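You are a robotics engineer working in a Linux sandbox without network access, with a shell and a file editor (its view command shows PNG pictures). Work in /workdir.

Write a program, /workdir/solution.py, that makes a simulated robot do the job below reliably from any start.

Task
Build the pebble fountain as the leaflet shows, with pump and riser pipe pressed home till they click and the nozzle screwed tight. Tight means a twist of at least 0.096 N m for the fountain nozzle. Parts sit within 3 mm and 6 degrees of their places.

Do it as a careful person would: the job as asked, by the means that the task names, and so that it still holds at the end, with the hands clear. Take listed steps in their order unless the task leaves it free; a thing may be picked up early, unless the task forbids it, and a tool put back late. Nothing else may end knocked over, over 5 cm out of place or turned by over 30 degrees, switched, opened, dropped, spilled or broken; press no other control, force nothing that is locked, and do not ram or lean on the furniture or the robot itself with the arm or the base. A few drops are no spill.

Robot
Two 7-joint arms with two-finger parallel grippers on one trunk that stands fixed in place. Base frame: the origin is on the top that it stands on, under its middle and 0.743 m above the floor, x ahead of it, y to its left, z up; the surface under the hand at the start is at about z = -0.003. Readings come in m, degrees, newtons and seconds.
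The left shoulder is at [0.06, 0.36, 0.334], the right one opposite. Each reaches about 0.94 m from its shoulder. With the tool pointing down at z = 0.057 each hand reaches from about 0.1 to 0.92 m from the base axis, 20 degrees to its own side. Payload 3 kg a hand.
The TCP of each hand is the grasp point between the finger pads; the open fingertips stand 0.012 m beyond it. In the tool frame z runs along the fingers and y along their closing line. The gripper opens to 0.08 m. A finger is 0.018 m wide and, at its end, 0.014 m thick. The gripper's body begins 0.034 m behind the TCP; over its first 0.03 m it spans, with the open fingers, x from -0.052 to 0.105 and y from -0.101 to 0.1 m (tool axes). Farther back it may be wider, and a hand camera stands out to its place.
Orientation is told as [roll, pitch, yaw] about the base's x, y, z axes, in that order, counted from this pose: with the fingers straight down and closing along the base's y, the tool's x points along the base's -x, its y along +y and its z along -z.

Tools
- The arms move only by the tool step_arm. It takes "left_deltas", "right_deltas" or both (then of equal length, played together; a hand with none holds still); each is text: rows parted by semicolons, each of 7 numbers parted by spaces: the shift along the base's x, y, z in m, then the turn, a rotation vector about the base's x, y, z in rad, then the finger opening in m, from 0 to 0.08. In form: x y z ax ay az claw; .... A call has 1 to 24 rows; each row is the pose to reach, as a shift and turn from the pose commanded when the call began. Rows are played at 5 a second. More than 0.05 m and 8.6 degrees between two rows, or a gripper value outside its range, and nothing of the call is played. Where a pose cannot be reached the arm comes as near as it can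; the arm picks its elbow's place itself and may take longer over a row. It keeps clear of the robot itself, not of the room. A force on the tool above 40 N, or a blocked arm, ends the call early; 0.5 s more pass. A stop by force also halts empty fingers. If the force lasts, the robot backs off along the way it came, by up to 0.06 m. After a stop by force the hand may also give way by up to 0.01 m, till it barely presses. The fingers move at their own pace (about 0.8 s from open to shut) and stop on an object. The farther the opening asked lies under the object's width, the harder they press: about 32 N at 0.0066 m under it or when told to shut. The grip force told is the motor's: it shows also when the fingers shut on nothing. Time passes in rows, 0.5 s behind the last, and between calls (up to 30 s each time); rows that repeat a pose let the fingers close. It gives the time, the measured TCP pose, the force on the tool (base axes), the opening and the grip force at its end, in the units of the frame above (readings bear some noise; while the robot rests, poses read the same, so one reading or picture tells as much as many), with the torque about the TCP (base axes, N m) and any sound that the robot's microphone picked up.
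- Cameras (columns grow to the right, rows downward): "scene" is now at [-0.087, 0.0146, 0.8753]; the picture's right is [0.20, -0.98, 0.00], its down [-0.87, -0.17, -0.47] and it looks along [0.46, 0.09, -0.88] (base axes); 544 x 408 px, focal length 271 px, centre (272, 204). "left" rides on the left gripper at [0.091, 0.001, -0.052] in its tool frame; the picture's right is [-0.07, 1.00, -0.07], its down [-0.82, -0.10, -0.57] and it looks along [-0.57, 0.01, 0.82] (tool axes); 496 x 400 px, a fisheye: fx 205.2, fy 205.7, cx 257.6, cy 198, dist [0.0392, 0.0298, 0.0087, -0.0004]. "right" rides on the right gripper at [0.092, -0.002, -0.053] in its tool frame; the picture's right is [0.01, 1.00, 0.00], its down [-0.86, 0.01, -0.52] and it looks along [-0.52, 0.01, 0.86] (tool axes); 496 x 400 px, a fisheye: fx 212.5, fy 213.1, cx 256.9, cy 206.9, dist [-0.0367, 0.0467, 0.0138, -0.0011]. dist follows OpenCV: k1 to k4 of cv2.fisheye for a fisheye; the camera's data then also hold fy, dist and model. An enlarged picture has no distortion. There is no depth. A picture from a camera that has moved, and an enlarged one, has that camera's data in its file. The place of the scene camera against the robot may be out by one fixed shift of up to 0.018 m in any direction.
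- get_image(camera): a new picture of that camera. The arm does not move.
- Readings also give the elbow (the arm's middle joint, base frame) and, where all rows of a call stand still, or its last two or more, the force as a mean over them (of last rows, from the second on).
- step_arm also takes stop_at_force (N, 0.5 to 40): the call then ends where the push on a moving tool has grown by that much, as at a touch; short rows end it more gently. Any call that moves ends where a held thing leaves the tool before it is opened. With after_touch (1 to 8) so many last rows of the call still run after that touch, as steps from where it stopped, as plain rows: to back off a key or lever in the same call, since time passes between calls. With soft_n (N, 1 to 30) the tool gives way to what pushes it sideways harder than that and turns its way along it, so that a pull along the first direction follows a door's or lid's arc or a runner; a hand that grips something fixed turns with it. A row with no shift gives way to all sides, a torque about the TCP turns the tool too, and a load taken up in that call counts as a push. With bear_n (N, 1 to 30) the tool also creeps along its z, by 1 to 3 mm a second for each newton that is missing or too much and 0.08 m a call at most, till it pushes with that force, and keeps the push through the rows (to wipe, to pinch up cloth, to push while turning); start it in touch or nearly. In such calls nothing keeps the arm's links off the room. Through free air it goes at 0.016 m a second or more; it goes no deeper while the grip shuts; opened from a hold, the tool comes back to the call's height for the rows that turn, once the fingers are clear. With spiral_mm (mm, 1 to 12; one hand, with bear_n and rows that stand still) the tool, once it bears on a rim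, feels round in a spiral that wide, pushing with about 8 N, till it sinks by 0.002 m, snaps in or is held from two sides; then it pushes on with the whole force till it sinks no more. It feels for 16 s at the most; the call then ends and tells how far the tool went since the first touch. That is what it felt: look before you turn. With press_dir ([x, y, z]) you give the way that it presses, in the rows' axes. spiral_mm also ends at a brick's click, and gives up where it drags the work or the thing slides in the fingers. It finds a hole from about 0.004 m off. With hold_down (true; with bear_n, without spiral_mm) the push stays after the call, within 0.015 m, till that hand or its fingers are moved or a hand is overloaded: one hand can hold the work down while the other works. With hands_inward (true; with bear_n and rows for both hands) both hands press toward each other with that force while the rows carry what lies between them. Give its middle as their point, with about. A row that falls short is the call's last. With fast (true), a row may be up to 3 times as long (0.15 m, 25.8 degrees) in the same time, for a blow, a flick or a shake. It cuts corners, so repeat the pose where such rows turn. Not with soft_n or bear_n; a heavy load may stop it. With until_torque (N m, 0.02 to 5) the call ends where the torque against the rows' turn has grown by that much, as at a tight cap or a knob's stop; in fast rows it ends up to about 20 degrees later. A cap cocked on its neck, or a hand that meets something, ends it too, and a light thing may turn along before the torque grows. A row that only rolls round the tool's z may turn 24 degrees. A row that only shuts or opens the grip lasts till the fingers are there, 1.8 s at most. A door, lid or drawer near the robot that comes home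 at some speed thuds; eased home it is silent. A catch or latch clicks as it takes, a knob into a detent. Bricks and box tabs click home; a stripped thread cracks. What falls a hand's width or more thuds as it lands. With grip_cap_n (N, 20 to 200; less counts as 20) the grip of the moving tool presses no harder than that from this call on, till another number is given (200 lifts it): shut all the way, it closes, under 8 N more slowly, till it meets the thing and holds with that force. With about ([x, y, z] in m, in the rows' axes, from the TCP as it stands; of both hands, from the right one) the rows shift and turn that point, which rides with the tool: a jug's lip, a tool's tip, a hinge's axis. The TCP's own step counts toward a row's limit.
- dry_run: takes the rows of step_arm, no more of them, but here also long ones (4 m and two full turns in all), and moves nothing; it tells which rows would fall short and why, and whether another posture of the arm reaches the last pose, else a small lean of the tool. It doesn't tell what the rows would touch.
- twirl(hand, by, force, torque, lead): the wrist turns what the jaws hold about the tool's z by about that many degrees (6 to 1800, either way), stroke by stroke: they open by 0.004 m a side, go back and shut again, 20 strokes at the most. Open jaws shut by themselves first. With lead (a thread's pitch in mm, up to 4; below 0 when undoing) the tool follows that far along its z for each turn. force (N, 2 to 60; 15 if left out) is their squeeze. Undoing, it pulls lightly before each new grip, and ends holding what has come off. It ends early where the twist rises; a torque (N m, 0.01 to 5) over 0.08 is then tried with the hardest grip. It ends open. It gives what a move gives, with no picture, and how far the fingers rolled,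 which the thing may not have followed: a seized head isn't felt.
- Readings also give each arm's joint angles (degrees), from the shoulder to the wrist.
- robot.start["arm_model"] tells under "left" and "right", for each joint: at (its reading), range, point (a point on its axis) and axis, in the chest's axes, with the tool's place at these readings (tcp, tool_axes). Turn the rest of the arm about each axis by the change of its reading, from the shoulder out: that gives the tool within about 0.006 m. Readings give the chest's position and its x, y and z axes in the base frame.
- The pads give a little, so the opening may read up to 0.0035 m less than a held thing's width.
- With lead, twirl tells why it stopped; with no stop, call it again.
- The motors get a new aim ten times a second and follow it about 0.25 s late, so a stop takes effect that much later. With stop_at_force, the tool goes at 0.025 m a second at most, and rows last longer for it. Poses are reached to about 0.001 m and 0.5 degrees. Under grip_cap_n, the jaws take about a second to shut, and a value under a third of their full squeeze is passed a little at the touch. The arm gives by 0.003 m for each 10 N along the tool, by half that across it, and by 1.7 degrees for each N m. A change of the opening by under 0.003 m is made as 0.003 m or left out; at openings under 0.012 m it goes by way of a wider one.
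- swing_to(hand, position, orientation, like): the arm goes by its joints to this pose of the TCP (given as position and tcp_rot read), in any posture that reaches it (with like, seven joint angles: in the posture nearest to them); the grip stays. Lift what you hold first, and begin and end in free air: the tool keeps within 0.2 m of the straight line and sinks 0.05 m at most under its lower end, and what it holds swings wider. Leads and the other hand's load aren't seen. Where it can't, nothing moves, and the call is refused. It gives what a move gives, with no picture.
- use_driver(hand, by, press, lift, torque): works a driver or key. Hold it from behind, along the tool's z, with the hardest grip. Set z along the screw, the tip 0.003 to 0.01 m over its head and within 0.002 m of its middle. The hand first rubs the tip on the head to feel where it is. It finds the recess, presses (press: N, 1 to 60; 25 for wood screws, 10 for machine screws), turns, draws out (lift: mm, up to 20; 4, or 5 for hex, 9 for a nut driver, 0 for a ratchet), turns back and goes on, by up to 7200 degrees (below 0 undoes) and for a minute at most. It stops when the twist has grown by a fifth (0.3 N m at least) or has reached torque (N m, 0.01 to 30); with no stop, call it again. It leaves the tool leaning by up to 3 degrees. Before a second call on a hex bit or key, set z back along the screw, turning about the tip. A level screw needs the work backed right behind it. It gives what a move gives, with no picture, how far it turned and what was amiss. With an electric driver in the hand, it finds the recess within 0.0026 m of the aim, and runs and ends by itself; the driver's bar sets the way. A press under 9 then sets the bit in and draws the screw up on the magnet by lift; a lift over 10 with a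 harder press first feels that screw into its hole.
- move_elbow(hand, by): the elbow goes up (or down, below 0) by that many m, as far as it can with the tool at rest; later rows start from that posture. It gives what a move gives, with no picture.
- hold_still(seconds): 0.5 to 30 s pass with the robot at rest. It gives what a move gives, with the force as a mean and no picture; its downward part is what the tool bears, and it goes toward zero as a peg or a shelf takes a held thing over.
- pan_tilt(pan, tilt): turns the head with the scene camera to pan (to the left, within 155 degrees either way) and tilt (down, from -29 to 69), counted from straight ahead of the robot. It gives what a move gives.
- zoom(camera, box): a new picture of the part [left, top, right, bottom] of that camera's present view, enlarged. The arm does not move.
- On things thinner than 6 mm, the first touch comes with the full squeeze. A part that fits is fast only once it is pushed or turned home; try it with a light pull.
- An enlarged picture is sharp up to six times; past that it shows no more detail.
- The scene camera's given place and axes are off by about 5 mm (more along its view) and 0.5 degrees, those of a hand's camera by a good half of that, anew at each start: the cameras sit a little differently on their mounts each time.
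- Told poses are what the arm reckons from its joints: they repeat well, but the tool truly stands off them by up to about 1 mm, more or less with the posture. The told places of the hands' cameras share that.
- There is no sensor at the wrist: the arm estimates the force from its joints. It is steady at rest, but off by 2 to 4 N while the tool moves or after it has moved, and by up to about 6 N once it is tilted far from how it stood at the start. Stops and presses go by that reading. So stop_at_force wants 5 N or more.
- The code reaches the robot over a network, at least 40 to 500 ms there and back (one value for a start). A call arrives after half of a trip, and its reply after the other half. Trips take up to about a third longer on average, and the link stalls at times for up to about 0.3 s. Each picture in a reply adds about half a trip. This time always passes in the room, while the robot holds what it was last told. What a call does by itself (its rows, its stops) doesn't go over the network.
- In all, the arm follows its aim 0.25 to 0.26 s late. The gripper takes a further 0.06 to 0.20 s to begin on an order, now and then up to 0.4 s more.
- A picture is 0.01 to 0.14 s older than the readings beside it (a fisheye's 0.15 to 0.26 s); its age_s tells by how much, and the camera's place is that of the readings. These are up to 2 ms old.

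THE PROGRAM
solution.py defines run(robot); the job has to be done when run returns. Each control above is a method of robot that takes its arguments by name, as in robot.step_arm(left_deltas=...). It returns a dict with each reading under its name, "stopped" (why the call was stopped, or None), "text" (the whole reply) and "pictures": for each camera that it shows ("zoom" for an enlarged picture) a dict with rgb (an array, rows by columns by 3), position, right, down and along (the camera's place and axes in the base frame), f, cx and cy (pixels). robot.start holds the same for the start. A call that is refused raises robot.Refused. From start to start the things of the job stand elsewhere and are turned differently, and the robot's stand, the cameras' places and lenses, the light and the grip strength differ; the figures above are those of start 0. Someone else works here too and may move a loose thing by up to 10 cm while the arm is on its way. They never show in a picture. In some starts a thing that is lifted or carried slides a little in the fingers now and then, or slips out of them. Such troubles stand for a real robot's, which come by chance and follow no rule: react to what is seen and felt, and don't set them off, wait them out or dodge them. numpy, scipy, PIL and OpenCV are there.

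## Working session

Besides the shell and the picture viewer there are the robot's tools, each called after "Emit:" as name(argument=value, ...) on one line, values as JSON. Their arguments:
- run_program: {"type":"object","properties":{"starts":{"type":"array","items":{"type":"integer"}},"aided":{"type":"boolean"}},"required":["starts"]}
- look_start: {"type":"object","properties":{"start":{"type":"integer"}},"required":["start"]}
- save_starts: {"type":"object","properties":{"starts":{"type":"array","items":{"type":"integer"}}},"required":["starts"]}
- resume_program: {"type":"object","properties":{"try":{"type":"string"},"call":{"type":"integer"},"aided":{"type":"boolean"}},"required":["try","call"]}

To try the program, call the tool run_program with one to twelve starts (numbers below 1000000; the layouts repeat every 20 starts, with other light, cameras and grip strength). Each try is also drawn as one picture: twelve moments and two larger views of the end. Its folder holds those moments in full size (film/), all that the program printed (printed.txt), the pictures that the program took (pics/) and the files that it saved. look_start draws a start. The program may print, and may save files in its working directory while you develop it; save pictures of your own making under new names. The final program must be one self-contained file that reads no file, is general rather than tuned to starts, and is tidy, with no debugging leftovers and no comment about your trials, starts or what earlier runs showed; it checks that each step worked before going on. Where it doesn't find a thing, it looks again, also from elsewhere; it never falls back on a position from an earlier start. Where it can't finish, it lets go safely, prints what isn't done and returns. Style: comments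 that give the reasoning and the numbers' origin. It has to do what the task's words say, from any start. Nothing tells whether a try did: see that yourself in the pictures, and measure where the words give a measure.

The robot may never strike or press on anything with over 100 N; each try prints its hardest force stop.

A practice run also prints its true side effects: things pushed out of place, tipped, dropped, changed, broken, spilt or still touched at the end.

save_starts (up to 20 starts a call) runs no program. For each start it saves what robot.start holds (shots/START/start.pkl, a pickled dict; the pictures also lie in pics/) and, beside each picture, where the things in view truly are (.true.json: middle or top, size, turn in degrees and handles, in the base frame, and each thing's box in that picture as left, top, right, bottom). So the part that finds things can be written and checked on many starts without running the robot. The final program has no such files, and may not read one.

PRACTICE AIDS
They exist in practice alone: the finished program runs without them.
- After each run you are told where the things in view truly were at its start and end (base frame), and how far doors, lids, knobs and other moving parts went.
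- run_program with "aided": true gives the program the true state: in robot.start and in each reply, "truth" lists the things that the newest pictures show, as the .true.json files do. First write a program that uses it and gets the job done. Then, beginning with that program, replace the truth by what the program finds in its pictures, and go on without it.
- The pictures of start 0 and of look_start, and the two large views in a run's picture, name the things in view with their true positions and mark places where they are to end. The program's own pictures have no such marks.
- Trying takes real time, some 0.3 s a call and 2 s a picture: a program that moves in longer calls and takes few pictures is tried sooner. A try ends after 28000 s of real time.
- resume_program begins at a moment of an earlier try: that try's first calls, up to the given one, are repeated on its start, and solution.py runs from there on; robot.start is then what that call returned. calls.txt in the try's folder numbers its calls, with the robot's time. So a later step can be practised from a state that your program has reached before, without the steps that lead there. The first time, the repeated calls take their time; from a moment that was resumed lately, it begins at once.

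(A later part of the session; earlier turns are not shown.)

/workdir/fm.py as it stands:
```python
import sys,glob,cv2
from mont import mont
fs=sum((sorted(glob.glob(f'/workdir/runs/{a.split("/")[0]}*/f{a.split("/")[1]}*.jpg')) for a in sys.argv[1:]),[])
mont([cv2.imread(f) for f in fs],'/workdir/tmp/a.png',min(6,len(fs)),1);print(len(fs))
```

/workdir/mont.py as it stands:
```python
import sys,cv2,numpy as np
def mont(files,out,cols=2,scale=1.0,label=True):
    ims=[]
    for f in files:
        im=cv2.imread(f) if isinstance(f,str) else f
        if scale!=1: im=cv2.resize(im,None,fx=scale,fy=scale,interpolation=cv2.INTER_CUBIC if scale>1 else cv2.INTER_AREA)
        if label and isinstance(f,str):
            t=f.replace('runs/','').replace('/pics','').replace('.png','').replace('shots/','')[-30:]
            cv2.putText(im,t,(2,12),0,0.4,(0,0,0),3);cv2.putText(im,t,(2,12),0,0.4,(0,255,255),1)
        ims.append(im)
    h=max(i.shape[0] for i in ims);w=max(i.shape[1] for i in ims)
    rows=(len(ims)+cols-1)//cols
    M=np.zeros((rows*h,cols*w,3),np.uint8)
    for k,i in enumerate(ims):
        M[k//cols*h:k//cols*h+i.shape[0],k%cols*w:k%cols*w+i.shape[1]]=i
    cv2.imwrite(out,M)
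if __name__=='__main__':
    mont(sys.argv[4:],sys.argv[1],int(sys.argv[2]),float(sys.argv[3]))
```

View /workdir/runs/055_start171/film.png

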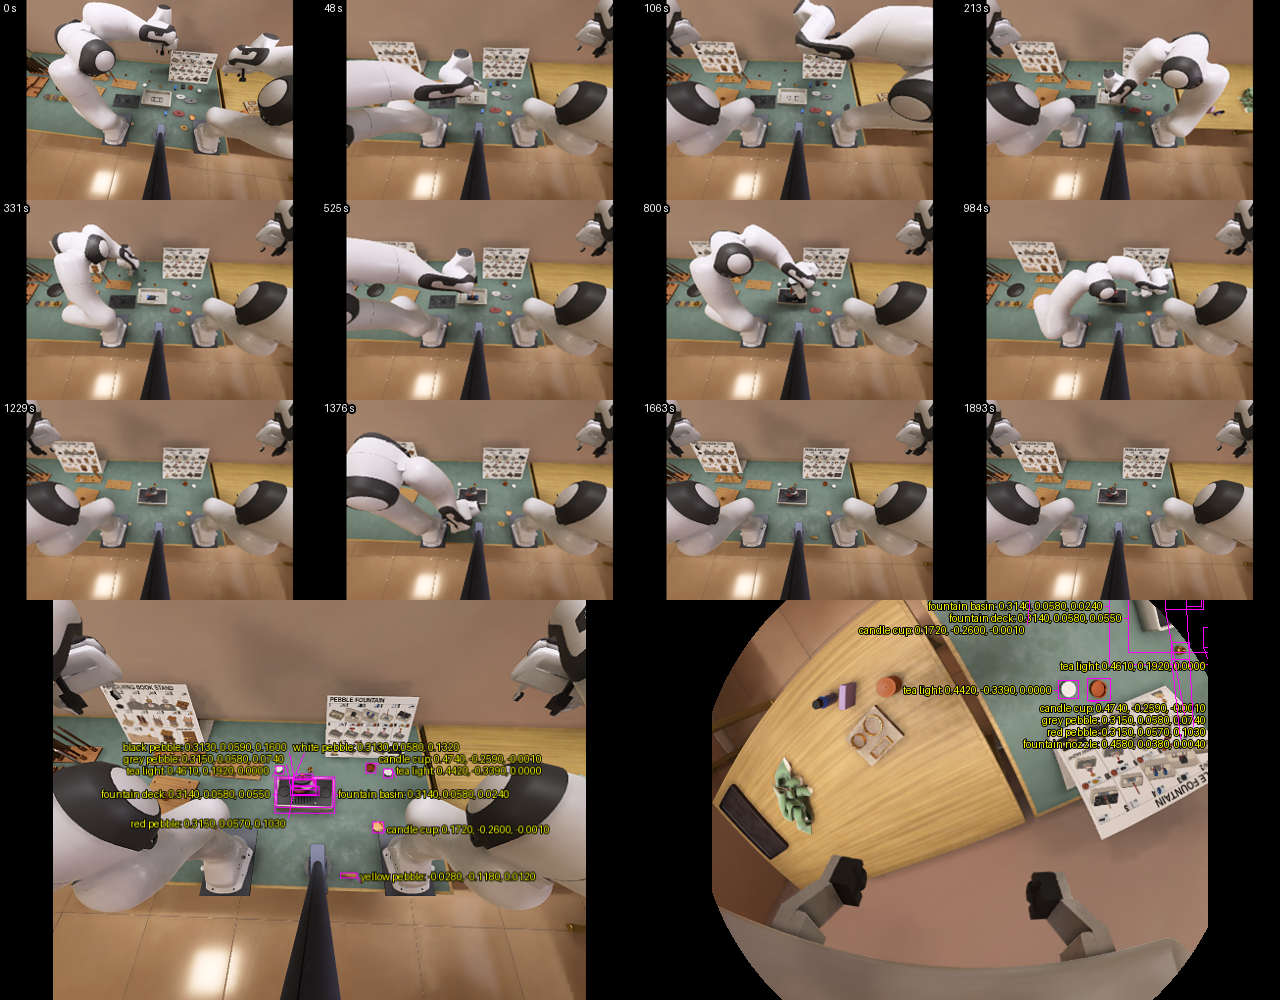

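```bash
cd /workdir && sed -n 712,770p runs/055_start171/log.txt | cut -c1-170; ./py fm.py 055_start171/13_
```

```text
== step 13 yellow pebble call 762 cpu 225 loose 6
763 1470 withdraw<travel<visit r [313.   60.6 245.9] F [2.6, -2.8, 1.3] w 0.0795 0.1  
764 1473 swing_to<travel<visit<fetch r [  80.1 -184.8  297.6] F [3.3, -0.7, 0.5] w 0.0795 0.0  
765 1475 swing_to<travel<visit<fetch r [  80.5 -184.4   97.9] F [1.5, -2.4, 2.4] w 0.0795 0.0  
766 1476 move<visit<fetch r [  80.5 -184.5   98. ] F [1.6, -2.3, 2.3] w 0.0795 0.0  
768 1478 move<fetch r [  79.1 -184.7   97.8] F [2.3, -1.4, 3.1] w 0.0795 0.0  
  fit 13_091_examine0 yellow pebble sup 0.98/0.57 mv [ 0.5  0.3 -1.5  0.7] at [  79.9 -187.   -10.1] -104.8 sc 1.013
770 1480 move<take<take r [  80.5 -183.6   97.7] F [1.6, -1.3, 2.3] w 0.0495 0.0  
771 1482 move<take<take r [  81.  -184.5   34. ] F [1.5, -1.7, 3.3] w 0.0495 0.1  
772 1485 take<take<fetch r [  81.3 -184.1    8.2] F [1.5, -3.1, 4.1] w 0.0495 0.0  
773 1488 jaws<take<take<fetch r [  81.4 -184.1    8.2] F [1.8, -3.1, 4.5] w 0.0387 27.7  
  fit 13_092_take yellow pebble sup 0.93/0.52 mv [-0.   0.2 -0.8 -0.3 -0.2] at [  80.8 -186.8   -9.3] -105.1 sc 1.011
775 1490 move<rise<lift_off r [  80.8 -183.8   48.2] F [0.5, -1.9, -1.2] w 0.0387 28.2  
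776 1493 swing_to<travel<visit<insert r [  80.8 -183.8  247.9] F [2.5, -0.1, 0.0] w 0.0387 27.8  
777 1494 swing_to<travel<visit<insert r [ 112.6 -112.4  279. ] F [1.9, -1.4, 1.5] w 0.0 12.6 STOP stopped (right hand): the held thing left the tool; the commanded pose {
!! the yellow pebble slipped out of the fingers
778 1497 swing_to<travel<park<park_arms<scene_pictures r [ 360.8 -240.4  365.5] F [-0.6, -1.1, 0.2] w 0.0 22.1  
779 1499 swing_to<travel<park<park_arms<scene_pictures r [ 358.4 -569.   482.2] F [0.4, -0.4, 0.2] w 0.0 22.2  
780 1500 survey<_run_code<_run_module_as_main r [ 358.5 -569.   482.1] F [-0.1, -0.8, 0.4] w 0.0 21.9  
790 1507 swing_to<travel<visit<look_at<survey r [ 447.3 -183.2  407.4] F [0.6, -2.6, -0.2] w 0.0 21.9  
791 1509 move<visit<look_at r [ 447.5 -183.2  407.3] F [1.1, -1.4, 0.8] w 0.0 22.1  
794 1512 swing_to<travel<visit<look_at<survey r [ 319.5 -561.7  407.7] F [-0.2, -2.2, 0.9] w 0.0 22.0  
795 1515 move<visit<look_at r [ 318.2 -562.7  407.6] F [1.2, -1.7, -0.1] w 0.0 21.8  
798 1518 swing_to<travel<park<visit<look_at<survey r [ 358.4 -568.8  482.3] F [-0.4, -1.3, -1.0] w 0.0 21.9  
799 1521 swing_to<travel<visit<look_at<survey l [489.1 154.  410.3] F [-0.2, 0.9, -0.6] w 0.0 14.6  
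800 1523 move<visit<look_at l [490.  153.  410.5] F [-0.7, 0.7, -0.6] w 0.0 13.8  
803 1526 swing_to<travel<visit<look_at<survey l [312.1 579.  410.3] F [0.6, 1.1, 0.4] w 0.0 14.3  
804 1528 move<visit<look_at l [312.8 579.5 410.1] F [0.3, 1.1, 0.0] w 0.0 14.1  
== step 13 yellow pebble call 806 cpu 239 loose 6
  in plan 20.1 drag left lean 45 [0.38 0.07 0.05] [0.34 0.16 0.05] 0s
807 1545 swing_to<travel<visit<fetch l [378.3  71.  196.4] F [-0.7, 2.1, -0.2] w 0.0 13.9  
808 1547 move<visit<fetch l [378.5  72.1 196.2] F [-0.9, 1.5, 0.8] w 0.08 0.0  
810 1549 move<fetch l [379.   71.9 169.3] F [0.5, 1.6, 0.1] w 0.08 0.0  
  fit 13_093_examine0 yellow pebble sup 0.29/0.18 mv [-1.2  0.4  0.1 -0.7] at [363.2  61.1  49. ] -70.6 sc 1.013
!! the yellow pebble is not where it seemed to be
812 1551 withdraw<travel<park l [378.5  71.4 196.2] F [0.7, 2.3, -1.0] w 0.08 0.1  
813 1553 swing_to<travel<park<park_arms<scene_pictures<survey l [357.9 569.6 482.2] F [-0.6, 1.3, 0.1] w 0.08 0.1  
814 1555 survey<_run_code<_run_module_as_main r [ 358.4 -568.7  481.9] F [0.4, -1.0, -0.7] w 0.0 22.0  
824 1562 swing_to<travel<visit<look_at<survey r [ 536.6 -220.1  407.1] F [1.2, -1.8, 2.4] w 0.0 22.1  
825 1564 move<visit<look_at r [ 537.5 -218.8  408.1] F [0.9, -0.7, 2.5] w 0.0 21.5  
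828 1567 swing_to<travel<visit<look_at<survey r [ 300.2 -566.9  407.6] F [0.7, -0.8, 2.0] w 0.0 21.5  
829 1569 move<visit<look_at r [ 301.3 -566.8  407.3] F [0.4, -0.7, 2.3] w 0.0 21.6  
832 1572 swing_to<travel<park<visit<look_at<survey r [ 358.4 -568.2  482.4] F [0.4, -1.0, -0.2] w 0.0 21.8  
833 1574 swing_to<travel<visit<look_at<survey l [412.3 126.9 410.4] F [-0.1, 0.4, -1.8] w 0.08 0.0  
834 1576 move<visit<look_at l [412.8 127.3 410. ] F [0.0, 0.3, -1.1] w 0.08 0.1  
837 1580 swing_to<travel<visit<look_at<survey l [334.3 582.7 409.8] F [-0.7, 1.3, 1.5] w 0.08 0.0  
838 1582 move<visit<look_at l [332.3 584.8 410.9] F [-0.4, -0.1, 1.1] w 0.08 0.1  
== step 13 yellow pebble call 840 cpu 255 loose 6
  in plan 21.4 drag left lean 52 [0.27 0.02 0.05] [ 0.25 -0.    0.05] 0s
841 1600 swing_to<travel<visit<fetch l [439.  297.  361.4] F [0.7, 0.9, -0.6] w 0.08 0.1  
842 1602 swing_to<travel<visit<fetch l [270.5  18.4 290.9] F [1.0, -1.1, -0.1] w 0.08 0.1  
843 1604 swing_to<travel<visit<fetch l [271.1  18.9 191.1] F [0.4, -1.0, -1.6] w 0.08 0.1  
844 1605 move<visit<fetch l [271.1  19.1 191. ] F [0.4, -1.0, -1.4] w 0.08 0.0  
846 1607 move<fetch l [270.3  18.4 168.5] F [-2.2, -1.4, -0.1] w 0.08 0.1  
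  fit 13_094_examine0 yellow pebble sup 0.22/0.16 mv [ 0.  -0.4  0.1 -1.4] at [264.7  15.5  49. ] -172.2 sc 1.013
!! the yellow pebble is not where it seemed to be
848 1609 withdraw<travel<park l [270.6  18.1 191.6] F [0.4, -1.2, -0.7] w 0.08 0.0  
849 1610 swing_to<travel<park<park_arms<scene_pictures<survey l [270.   17.4 291.9] F [-0.7, -1.3, -0.8] w 0.08 0.1  
850 1612 swing_to<travel<park<park_arms<scene_pictures l [440.4 293.2 378.2] F [1.2, -0.2, -1.3] w 0.08 0.1  
6
```

```bash
cd /workdir && cat src/40_parts.py
```

```text
# ---------------------------------------------------------------- the kit

class Kind:
    """A sort of part, in mm, with its origin in the middle of its underside.

    solids: convex clouds, the main body first;
    rims: further edges that show from afar; details: those that show instead from close by;
    period: the turn (degrees) after which it looks the same, 0 if it is round;
    grip: the height of the fingertips on it; grip_period: the turn between ways to close them on it;
    leans: how the hand may lean to fit it; drop: how far it may slide into its seat by itself.
    """

    def __init__(self, name, colour, solids, rims=(), details=(), period=0, grip=1.6, grip_period=1, leans=(0,),
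                 drop=0):
        self.name, self.colour, self.solids = name, np.array(colour).T, solids
        self.period, self.grip, self.grip_period, self.leans, self.drop = period, grip, grip_period, leans, drop
        outlines = [outline(solids[0])] + [outline(solid, 96 // max(3, len(solids))) for solid in solids[1:]]
        self.rough, self.shape = [*outlines, *rims], [*outlines, *(details or rims)]
        self.height = max(solid[:, 2].max() for solid in solids)
        self.radius = np.hypot(*solids[0].T[:2]).max()
        self.whole, self.lie, self.sides, self.tipped, self.grip_shifts = self, np.eye(4), [], False, [0]

    def can_tip(self, *turns):
        """Add the ways in which it can lie on its side after a fall, each as a sort of its own."""
        for yaw in turns:
            R = turn([0, 1, 0], 90) @ turn(UP, yaw)
            solids = sorted((solid @ R.T for solid in self.solids), key=lambda solid: -np.ptp(solid, axis=0).prod())
            low, high = solids[0].min(0), solids[0].max(0)
            shift = -np.array([(low[0] + high[0]) / 2, 0, low[2]])
            side = Kind(self.name, self.colour.T, [solid + shift for solid in solids], grip_period=90,
                        period=360 if len(solids) > 1 else 180, grip=max(1.6, (high[2] - low[2]) / 2 - 9))
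            side.whole, side.lie, side.tipped = self, pose(shift, R), True
            side.grip_shifts = [along for along in range(-60, 61, 30) if abs(along) < side.radius - 10] or [0]
            self.sides.append(side)

    def coloured(self, tints):
        return np.all((tints > self.colour[0]) & (tints < self.colour[1]), -1)


def pebble(name, colour, half_length, half_width, height, waves):
    """A blunt ellipsoid with a hole; `waves` are the 3rd and 4th harmonics (percent) of its outline."""
    a = np.arange(48) * 2 * np.pi / 48
    uneven = 1 + np.dot(waves, [np.cos(3 * a), np.sin(3 * a), np.cos(4 * a), np.sin(4 * a)]) / 100
    loop = circle(1, 0) * [half_length, half_width, 0] * uneven[:, None]
    cloud = np.concatenate([loop * (1 - v**4) ** 0.2 + UP * height * (1 + v) / 2
                            for v in np.sin(np.linspace(-1.45, 1.45, 13))])
    return Kind(name + " pebble", colour, [cloud], [rim(circle(6.45, height - 0.3))], period=360,
                grip_period=180, **THREADED)


# Colours are ranges of a part's tones (see `tones`) less the mat's, which takes out the light.
ANY = (-9, 9)
PALE, STONE, DARK = ([(-0.35, 0.15), (-0.35, 0.2), lightness] for lightness in ((0, 9), (-0.5, 0.65), (-9, 0.1)))
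BLUE, BRICK, OCHRE = [ANY, (-9, -0.25), ANY], [(-9, -0.4), ANY, ANY], [ANY, (0.2, 9), ANY]
WOOD, METAL = [(-9, -0.05), (-0.05, 9), (-0.2, 9)], [ANY, ANY, ANY]

# Leaning by 45 degrees lets the pipe pass beside the palm, up to the camera, so a part can be taken far
# down along it. The lowest pebble has 40 mm left to slide.
THREADED = dict(leans=(45, 20, 0), drop=52)

# Sizes were measured on enlarged pictures of the parts. A kit is larger or smaller than this by a
# few percent as a whole; that factor is measured on the basin.
BASIN = Kind("basin", METAL, [rounded_box(125.8, 72.7, 3.6, 62.4, 9.9, 3.9)], period=180)
BASIN_SCALES = (0.94, 0.98, 1.02, 1.06)
BASIN_FLOOR = 9.9
# The room inside it: down to the ledges at its ends, to its floor, and to the frames on that.
HOLLOWS = [rectangle(115, 62, 52.7), rectangle(105, 62, BASIN_FLOOR), rectangle(54, 24, 17.8)]
WALLS = [box(x, y, (10, 62)) for s in (1, -1)
         for x, y in (((119 * s, 125 * s), (-72, 72)), ((-125, 125), (66 * s, 72 * s)))]
# The black frames on the basin's floor that take the pump and the two filters.
BAYS = [only(outline(slab(50.9, 20.7, 9.4, 17.8)), lambda x, y, z: abs(x) > 26)] + [
    rim(rectangle(half, 17.9, z, x), 32, side)
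    for half, x, top in ((21.7, 0, 15), (10.2, 37.7, 17.8), (10.2, -37.7, 17.8)) for z, side in ((9.4, -1), (top, 1))]
PEGS = ((-19.3, -24), (38.6, -24), (96.5, -24), (-67.5, 14.5), (9.6, 24), (67.5, 24))
BOARD = Kind("board", WOOD, [slab(120.5, 48.2, 0, 9.6)] + [lathe((5.3, 9.6), (5.3, 19)) + [x, y, 0] for x, y in PEGS],
             period=360)
LEAFLET_FACE = np.array([[0, 211.5, 0], [0, -211.5, 0], [151, -211.5, 266], [151, 211.5, 266]])
LEAFLET = Kind("leaflet", PALE, [LEAFLET_FACE])
PUMP = Kind("pump", DARK, [rounded_box(21.25, 17.4, 0, 29, 2.8, 2.8), lathe((4.3, 29), (4.3, 37.7), (3.4, 38.7))],
            period=180, grip=14, grip_period=90)
FILTER = Kind("filter", BLUE, [rounded_box(9.65, 17.4, 0, 32.9, 1.9, 1.9)], period=180, grip=16, grip_period=90)
PIPE = Kind("pipe", METAL, [lathe((7.65, 0), (7.65, 11.7)), lathe((5.85, 12), (5.85, 161.8), (4.4, 164.5)),
                            lathe((3.8, 164.5), (3.8, 172), (2.95, 173))], grip=140)
PIPE_TIP = [rim(circle(2.95, 173), 48), rim(circle(4.4, 164.5), 48, 1), outline(PIPE.solids[2], 32),
            only(outline(lathe((5.85, 140), (5.85, 161.8)), 48), lambda x, y, z: (z > 141) & (z < 161))]
DECK = Kind("deck", DARK, [slab(117.3, 64.2, 0, 3.9), lathe((14.4, 3.9), (14.4, 19.3))], [rim(circle(6.3, 19.3))],
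            period=180, grip=5.6, leans=(45,), drop=68)
RING = Kind("ring", METAL, [lathe((10.2, 0), (10.7, 0.5), (10.7, 11.1), (10.2, 11.6))],
            [rim(circle(6.5, 11.6))], [rim(circle(10.25, 11.6), 48), rim(circle(6.9, 11.6))], **THREADED)
RING.shape[0] = only(RING.shape[0], lambda x, y, z: z < 10)  # the top face outshines the chamfer round it
NOZZLE = Kind("nozzle", METAL, [lathe((11.9, 0), (12.4, 0.5), (12.4, 13.3)), lathe((8.7, 23.2), (8.7, 23.3))],
              [rim(circle(7.15, 23.3), 16)], [rim(circle(7.15, 23.3)), rim(circle(2.9, 15.8), 12)],
              grip=2, leans=(45, 20, 0))
NOZZLE_PITCH = 1.25
BESIDE_STACK = (45, 30, 15, -20)
CUP = Kind("cup", METAL, [lathe((22.3, 0), (22.3, 12.7))], [rim(circle(19.5, 12.7))],
           [rim(circle(22.3, 12.7), 32, 1), rim(circle(19.95, 12.7), 48), rim(circle(19.95, 3.1), 24, -1)],
           grip=4.6, leans=BESIDE_STACK)
# The raised ring on the deck in which a cup stands.
CUP_RING = [rim(circle(radius, z), 48, side * (z == 0)) for radius, side in ((24.4, -1), (26.55, 1)) for z in (0, 3.3)]
LIGHT = Kind("tea light", PALE, [lathe((18.35, 0), (18.35, 15.4))], [rim(circle(18.35, 15.4), 32, 1)],
             grip=7, leans=BESIDE_STACK, drop=4)
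GREY = pebble("grey", STONE, 59.6, 26.8, 17.4, (2, -2.2, 0.4, 1.3))
RED = pebble("red", BRICK, 52, 25.5, 17.4, (3.3, -0.3, -1.3, -0.3))
WHITE = pebble("white", PALE, 44.4, 23.8, 16.4, (0.4, 3.2, 0.2, 1.2))
BLACK = pebble("black", DARK, 38.1, 22.2, 16.4, (-2.7, 1.5, -0.2, 1.3))
YELLOW = pebble("yellow", OCHRE, 31.8, 20.4, 15.4, (-3, -1.2, 1, 0))
# How far (m) two parts sink into their seats, the nozzle till its thread takes; and how far aside they surely do not.
SHALLOW = {NOZZLE: (0.0031, 0.0075), CUP: (0.0033, 0.0045)}
SOFT = (LIGHT,)  # its foil does not stand the full squeeze
LOOK_ALIKES = {RING: [NOZZLE], NOZZLE: [RING]}
for sort in (PUMP, FILTER, PIPE, RING, NOZZLE, LIGHT):
    sort.can_tip(*((0, 90) if sort.period else (0,)))
LYING_PIPE = PIPE.sides[0]
SHEER = [RING, NOZZLE] + PUMP.sides + FILTER.sides  # their sides hold the fingers up to the top

# The leaflet's steps in their order: the part, then its place in the basin's frame (mm along the
# basin, mm above the table) and its turn in the leaflet's view from above (degrees).
STEPS = [(PUMP, 0, 10.3, 0), (FILTER, -37.7, 10.3, 0), (FILTER, 37.7, 10.3, 0), (PIPE, 0, 39, 0),
         (DECK, 0, 52.7, 0), (GREY, 0, 72.3, 0),
         (RING, 0, 89.3, 0), (RED, 0, 100.9, 25), (RING, 0, 118.3, 0), (WHITE, 0, 129.9, -20),
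         (RING, 0, 146.3, 0), (BLACK, 0, 157.9, 15), (RING, 0, 174.3, 0), (YELLOW, 0, 185.9, -10),
         (NOZZLE, 0, 203.3, 0), (CUP, -89.5, 56.6, 0), (CUP, 89.5, 56.6, 0),
         (LIGHT, -89.5, 59.7, 0), (LIGHT, 89.5, 59.7, 0)]
```

```bash
cd /workdir && cat > slips.py <<'E'
import glob,re,sys
n=0;steps=0
for d in sorted(glob.glob('runs/0[3-9]*')):
    try: L=open(d+'/log.txt').read().split('\n')
    except: continue
    if d[5:8]<sys.argv[1]: continue
    st=[int(l.split()[2]) for l in L if l.startswith('== step')];s=None;steps+=len(set(st))
    for i,l in enumerate(L):
        if l.startswith('== step'): s=int(l.split()[2])
        if 'jaws<take' in l: t0=l.split()[1];p0=re.search(r'\[(.*?)\]',l).group(1)
        if l.startswith('!!') and 'slipped' in l:
            p=[x for x in L[:i] if x[:1].isdigit()][-1]
            print(d[5:].replace('start',''),s,l[7:14],'dt',int(p.split()[1])-int(t0),[int(float(x)) for x in p0.split()][:2],[int(float(x)) for x in re.search(r'\[(.*?)\]',p).group(1).split()],p.split()[2][:16],'tries',st.count(s),'' if max(st)>s else 'END')
print(steps/19)
E
python3 slips.py 040
```

```text
040_71 7 red peb dt 17 [199, -143] [602, 149, 244] withdraw<travel< tries 2 
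040_71 8 ring sl dt 2 [516, 149] [517, 149, 49] move<rise<take tries 2 
040_72 0 pump sl dt 2 [119, -52] [119, -52, 66] move<rise<take tries 3 
040_72 0 pump sl dt 5 [121, -53] [110, -85, 182] swing_to<travel< tries 3 
040_76 4 deck sl dt 2 [223, 175] [224, 175, 61] move<rise<take tries 2 
043_72 2 filter  dt 2 [87, 218] [87, 218, 70] move<rise<take tries 4 END
043_77 15 cup sli dt 7 [425, -270] [349, 159, 373] swing_to<travel< tries 2 
043_78 3 pipe sl dt 4 [521, 482] [521, 482, 203] withdraw<travel< tries 2 
043_93 2 filter  dt 7 [580, 470] [573, 382, 365] swing_to<travel< tries 4 END
046_100 4 deck sl dt 2 [298, 472] [298, 472, 58] move<rise<take tries 2 
046_100 9 white p dt 6 [506, -78] [406, 143, 377] swing_to<travel< tries 2 
046_100 12 ring sl dt 5 [494, 598] [494, 598, 74] swing_to<travel< tries 2 
046_104 4 deck sl dt 5 [213, 337] [212, 337, 120] withdraw<travel< tries 8 END
046_104 4 deck sl dt 4 [219, 319] [218, 319, 128] withdraw<travel< tries 8 END
046_108 11 black p dt 4 [184, -246] [293, -219, 59] swing_to<travel< tries 3 
046_108 11 black p dt 4 [184, -248] [290, -189, 111] swing_to<travel< tries 3 
046_118 7 red peb dt 6 [182, -220] [450, -461, 387] swing_to<travel< tries 4 
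050_121 4 deck sl dt 5 [210, 479] [209, 478, 175] swing_to<travel< tries 2 
050_121 7 red peb dt 8 [669, 221] [686, 163, 330] swing_to<travel< tries 2 
050_121 9 white p dt 5 [457, -198] [465, -169, 125] swing_to<travel< tries 2 
050_121 10 ring sl dt 2 [197, 196] [198, 196, 49] move<rise<take tries 2 
050_121 11 black p dt 2 [61, -219] [61, -219, 54] move<rise<take tries 3 
050_121 11 black p dt 2 [582, 220] [581, 221, 54] move<rise<take tries 3 
050_123 5 grey pe dt 3 [516, -357] [516, -357, 51] move<rise<take tries 2 
050_123 6 ring sl dt 6 [354, 39] [432, -94, 248] swing_to<travel< tries 3 
050_124 4 deck sl dt 3 [210, 336] [211, 337, 122] withdraw<travel< tries 8 END
050_124 4 deck sl dt 4 [219, 323] [220, 323, 131] withdraw<travel< tries 8 END
050_125 4 deck sl dt 4 [257, 392] [260, 391, 120] swing_to<travel< tries 3 
050_125 4 deck sl dt 5 [262, 374] [263, 374, 111] swing_to<travel< tries 3 
051_123 5 grey pe dt 2 [516, -358] [516, -358, 51] move<rise<lift_o tries 2 
051_125 3 pipe sl dt 5 [534, 451] [477, 196, 263] swing_to<travel< tries 8 END
051_125 3 pipe sl dt 42 [440, -337] [383, 77, 188] push<press_home tries 8 END
052_123 1 pipe sl dt 2 [431, 253] [431, 253, 198] move<rise<lift_o tries 8 END
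052_123 1 pipe sl dt 7 [432, 254] [477, 81, 236] swing_to<travel< tries 8 END
053_124 1 pipe sl dt 59 [476, 176] [233, 110, 191] push<press_home tries 3 END
054_123 0 pump sl dt 3 [526, -133] [526, -133, 63] move<rise<lift_o tries 2 
055_144 8 ring sl dt 4 [512, 424] [512, 424, 251] withdraw<travel< tries 2 
055_171 2 filter  dt 5 [621, 269] [620, 269, 229] withdraw<travel< tries 2 
055_171 13 yellow  dt 6 [81, -184] [112, -112, 279] swing_to<travel< tries 8 END
29.0
```

```bash
cd /workdir && cat src/70_arm.py
```

```text
# ---------------------------------------------------------------- moving and looking

TOUCH = 6       # N: the least push that the arms tell from their own noise
EMPTY = 0.004   # m: fingers that are shut further than this hold nothing
LEAST_SQUEEZE, FULL_SQUEEZE = 20, 200  # N: the range of grip_cap_n
BEARING = 0.002  # m: aiming so far into a thing presses on it with about 5 N
CREEP = 0.0015  # m a row; a stop comes 0.25 s late, which at this pace adds only some 6 N


class Arm:
    """One arm. Its moves count from the measured pose, so each makes up for what the last one fell short."""

    def __init__(self, rig, hand):
        self.rig, self.hand = rig, hand
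        self.kinematics = Kinematics(rig.readings, hand)
        self.stand = stand_balls(self.kinematics.shoulder)
        self.neighbour = None           # spheres round the other arm, which is parked
        self.opening = WIDEST
        self.lens = Picture(rig.readings["pictures"][hand], self.tool @ SIGHT)
        self.held = None                # the part in the fingers, in the tool's frame
        self.failures = []              # poses at which something went wrong
        self.trail = []                 # the postures from which its latest swings began

    def reading(self, name):
        return self.rig.readings[f"{self.hand}_{name}"]

    @property
    def tool(self):
        turned = Rotation.from_euler("xyz", self.reading("tcp_rot"), degrees=True).as_matrix()
        return pose(self.reading("position"), turned @ FINGERS_DOWN)

    @property
    def q(self):
        return np.array(self.reading("joint angles"))

    @property
    def width(self):
        return self.reading("gripper_width")

    @property
    def load(self):
        return load_balls(self.held, np.eye(4)) if self.held else NO_LOAD

    def part(self, tool):
        return self.held.at(tool @ self.held.T)

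    def boxes(self):
        _, upper, fore = arm_balls(self.kinematics, self.q)
        return cubes(np.r_[upper[0], fore[0], self.stand]) + self.hand_boxes(self.tool)

    def hand_boxes(self, tool):
        return [tool @ B for B in PALM + fingers(self.width)]

    def view_from(self, tool):
        """What the hand's camera would have in view from a pose."""
        view = copy(self.lens)
        view.carrier, view.screens = tool @ SIGHT, self.hand_boxes(tool)
        view.remount(self.rig.world.mounts[self.hand])
        return view

    def picture(self, around=None, screens=()):
        """A new picture, enlarged to the points `around` if there are any."""
        box = None if around is None else self.view_from(self.tool).frame(around)
        return self.rig.picture(self.hand, box, self.tool @ SIGHT, screens)

    def do(self, control, **arguments):
        stopped = self.rig.do(control, **arguments)
        if self.held and (self.width < EMPTY or "left the tool" in str(stopped)):
            kind, self.held = self.held.kind.whole, None
            self.rig.world.fallen.add(kind)
            raise Trouble(f"the {kind.name} slipped out of the fingers")
        return stopped

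    def play(self, poses, **how):
        """Go through some poses, one a row; tells whether the hand got to the last."""
        start = self.tool
        rows = [[*(T - start)[:3, 3], *rotvec(T[:3, :3] @ start[:3, :3].T), self.opening] for T in poses]
        text = "; ".join(" ".join(f"{value:.5f}" for value in row) for row in rows)
        stopped = self.do("step_arm", **{self.hand + "_deltas": text}, **how)
        return not stopped and np.linalg.norm((poses[-1] - self.tool)[:3, 3]) < 0.005

    def follow(self, poses, **how):
        return all(self.play(poses[k:k + 24], **how) for k in range(0, len(poses), 24))

    def glide(self, T, step=0.025, rest=0, **how):
        """Go straight to a pose at `step` m a row, then stay for `rest` rows."""
        start = self.tool
        shift, twist = (T - start)[:3, 3], rotvec(T[:3, :3] @ start[:3, :3].T)
        count = 1 + int(max(np.linalg.norm(shift) / step, np.linalg.norm(twist) / 0.1))
        poses = [pose(start[:3, 3] + share * shift, from_rotvec(share * twist) @ start[:3, :3])
                 for share in np.arange(1, count + 1) / count] + [T] * rest
        return self.follow(poses, **how)

    def move(self, T, **how):
        """A glide through free air. It ends at rest, since pictures are a quarter of a second old."""
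        if not self.glide(T, rest=3, **how) and (self.rig.readings["stopped"] or not self.glide(T, rest=3, **how)):
            self.failures.append(T)
            raise Trouble(f"the {self.hand} hand fell short: {self.rig.readings['stopped'] or 'out of reach'}")

    def rise(self, by):
        self.move(shifted(self.tool, by * UP), step=0.01)

    def above(self, T):
        return (self.tool - T)[2, 3]

    def jaws(self, opening, squeeze=FULL_SQUEEZE):
        self.opening = opening
        self.play([self.tool] * (6 if squeeze == FULL_SQUEEZE else 12), grip_cap_n=squeeze)

    def push(self, force):
        """Press straight down with that force, then ease off.

        The arm gives by 0.4 mm a newton. Aiming no deeper keeps the palm off a part that slides in the fingers."""
        self.glide(shifted(self.tool, -(0.002 + 0.0004 * force) * UP), 0.0007, stop_at_force=force)
        for _ in range(8):
            if self.reading("contact_force")[2] > TOUCH:
                self.play([shifted(self.tool, 0.002 * UP)])

    def swing(self, a, b):
        """Go from one posture to another, in legs short enough that the tool's path stays nearly straight."""
        path = self.kinematics.forward(np.linspace(a, b, 15))[0]
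        places, T = path[:, :3, 3], path[-1]
        bulge = np.linalg.norm(places - np.linspace(places[0], places[-1], 15), axis=1).max()
        if bulge < 0.12 and places[[0, -1], 2].min() - places[:, 2].min() < 0.03 and self.swing_to(T, b):
            return
        if abs(b - a).max() < 20:  # the robot refuses to swing close to its own body, but it will glide there
            self.move(T)
        else:
            self.swing(a, (a + b) / 2)
            self.swing((a + b) / 2, b)

    def swing_to(self, T, like):
        """Tells whether the robot agreed."""
        angles = Rotation.from_matrix(T[:3, :3] @ FINGERS_DOWN).as_euler("xyz", degrees=True)
        try:
            stopped = self.do("swing_to", hand=self.hand, position=T[:3, 3].tolist(), orientation=angles.tolist(),
                              like=like.tolist())
        except Refusal:
            return False
        if stopped or abs(self.q - like).max() > 25:
            raise Trouble(f"the {self.hand} arm did not swing as planned: {stopped}")
        return True

    def withdraw(self, planner, least=0.0):
        """Rise straight up until the hand is free to swing."""
        rise = planner.rise_needed(self.tool, least, self.load)
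        if rise > 0.007:
            self.glide(shifted(self.tool, rise * UP))

    def travel(self, planner, goals):
        """Swing to one of some postures. If that fails, start higher up and go another way."""
        held = self.held
        for attempt in range(5):
            self.withdraw(planner, 0.08 * (attempt > 0 and self.tool[2, 3] < 0.4))
            try:
                for q in planner.route(self, goals, self.load, self.rig.random, direct=attempt < 2):
                    self.trail = self.trail[-11:] + [self.q]
                    self.swing(self.q, q)
                return
            except Trouble:
                if attempt == 4 or held is not self.held:
                    raise

    def park(self, planner):
        if abs(self.q - PARKED).max() > 10:
            self.travel(planner, [PARKED])

    def visit(self, planner, station):
        """Come to rest above a station, with the other arm out of the way."""
        for other in self.rig.arms:
            if other is not self:
                other.park(planner)
        held = self.held
        try:
            self.travel(planner, station.postures)
        except Trouble:
            if held is self.held:
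                self.failures.append(station.tool)
            raise
        self.move(shifted(station.tool, station.rise * UP))


class Rig:
    """The robot, with its latest readings."""

    def __init__(self, robot, world):
        self.robot, self.world, self.readings = robot, world, robot.start
        self.random = np.random.default_rng(0)
        self.clicks = 0
        self.arms = [Arm(self, hand) for hand in HANDS]
        for arm, other in (self.arms, self.arms[::-1]):
            T, upper, fore = arm_balls(other.kinematics, PARKED)
            arm.neighbour = np.r_[other.stand, upper[0], fore[0], hand_balls(T, NO_LOAD)[0]]

    def do(self, control, **arguments):
        """Call a control; returns why it stopped early, if it did."""
        try:
            self.readings = getattr(self.robot, control)(**arguments)
        except self.robot.Refused as refusal:
            raise Refusal(f"{control} was refused: {refusal}") from None
        self.clicks += any(word in str(self.readings.get("heard")) for word in ("snap", "click"))
        return self.readings["stopped"]

    def picture(self, camera, box=None, carrier=None, screens=()):
        if box is None:
            data = self.robot.get_image(camera=camera)["pictures"][camera]
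        else:
            data = self.robot.zoom(camera=camera, box=box)["pictures"]["zoom"]
        body = cubes(POST_BALLS[:-1]) + [B for arm in self.arms for B in arm.boxes()]
        picture = Picture(data, carrier, self.world.mounts[camera], body, box is None)
        picture.screens += [B for thing in screens for B in thing.boxes()]
        return picture
```

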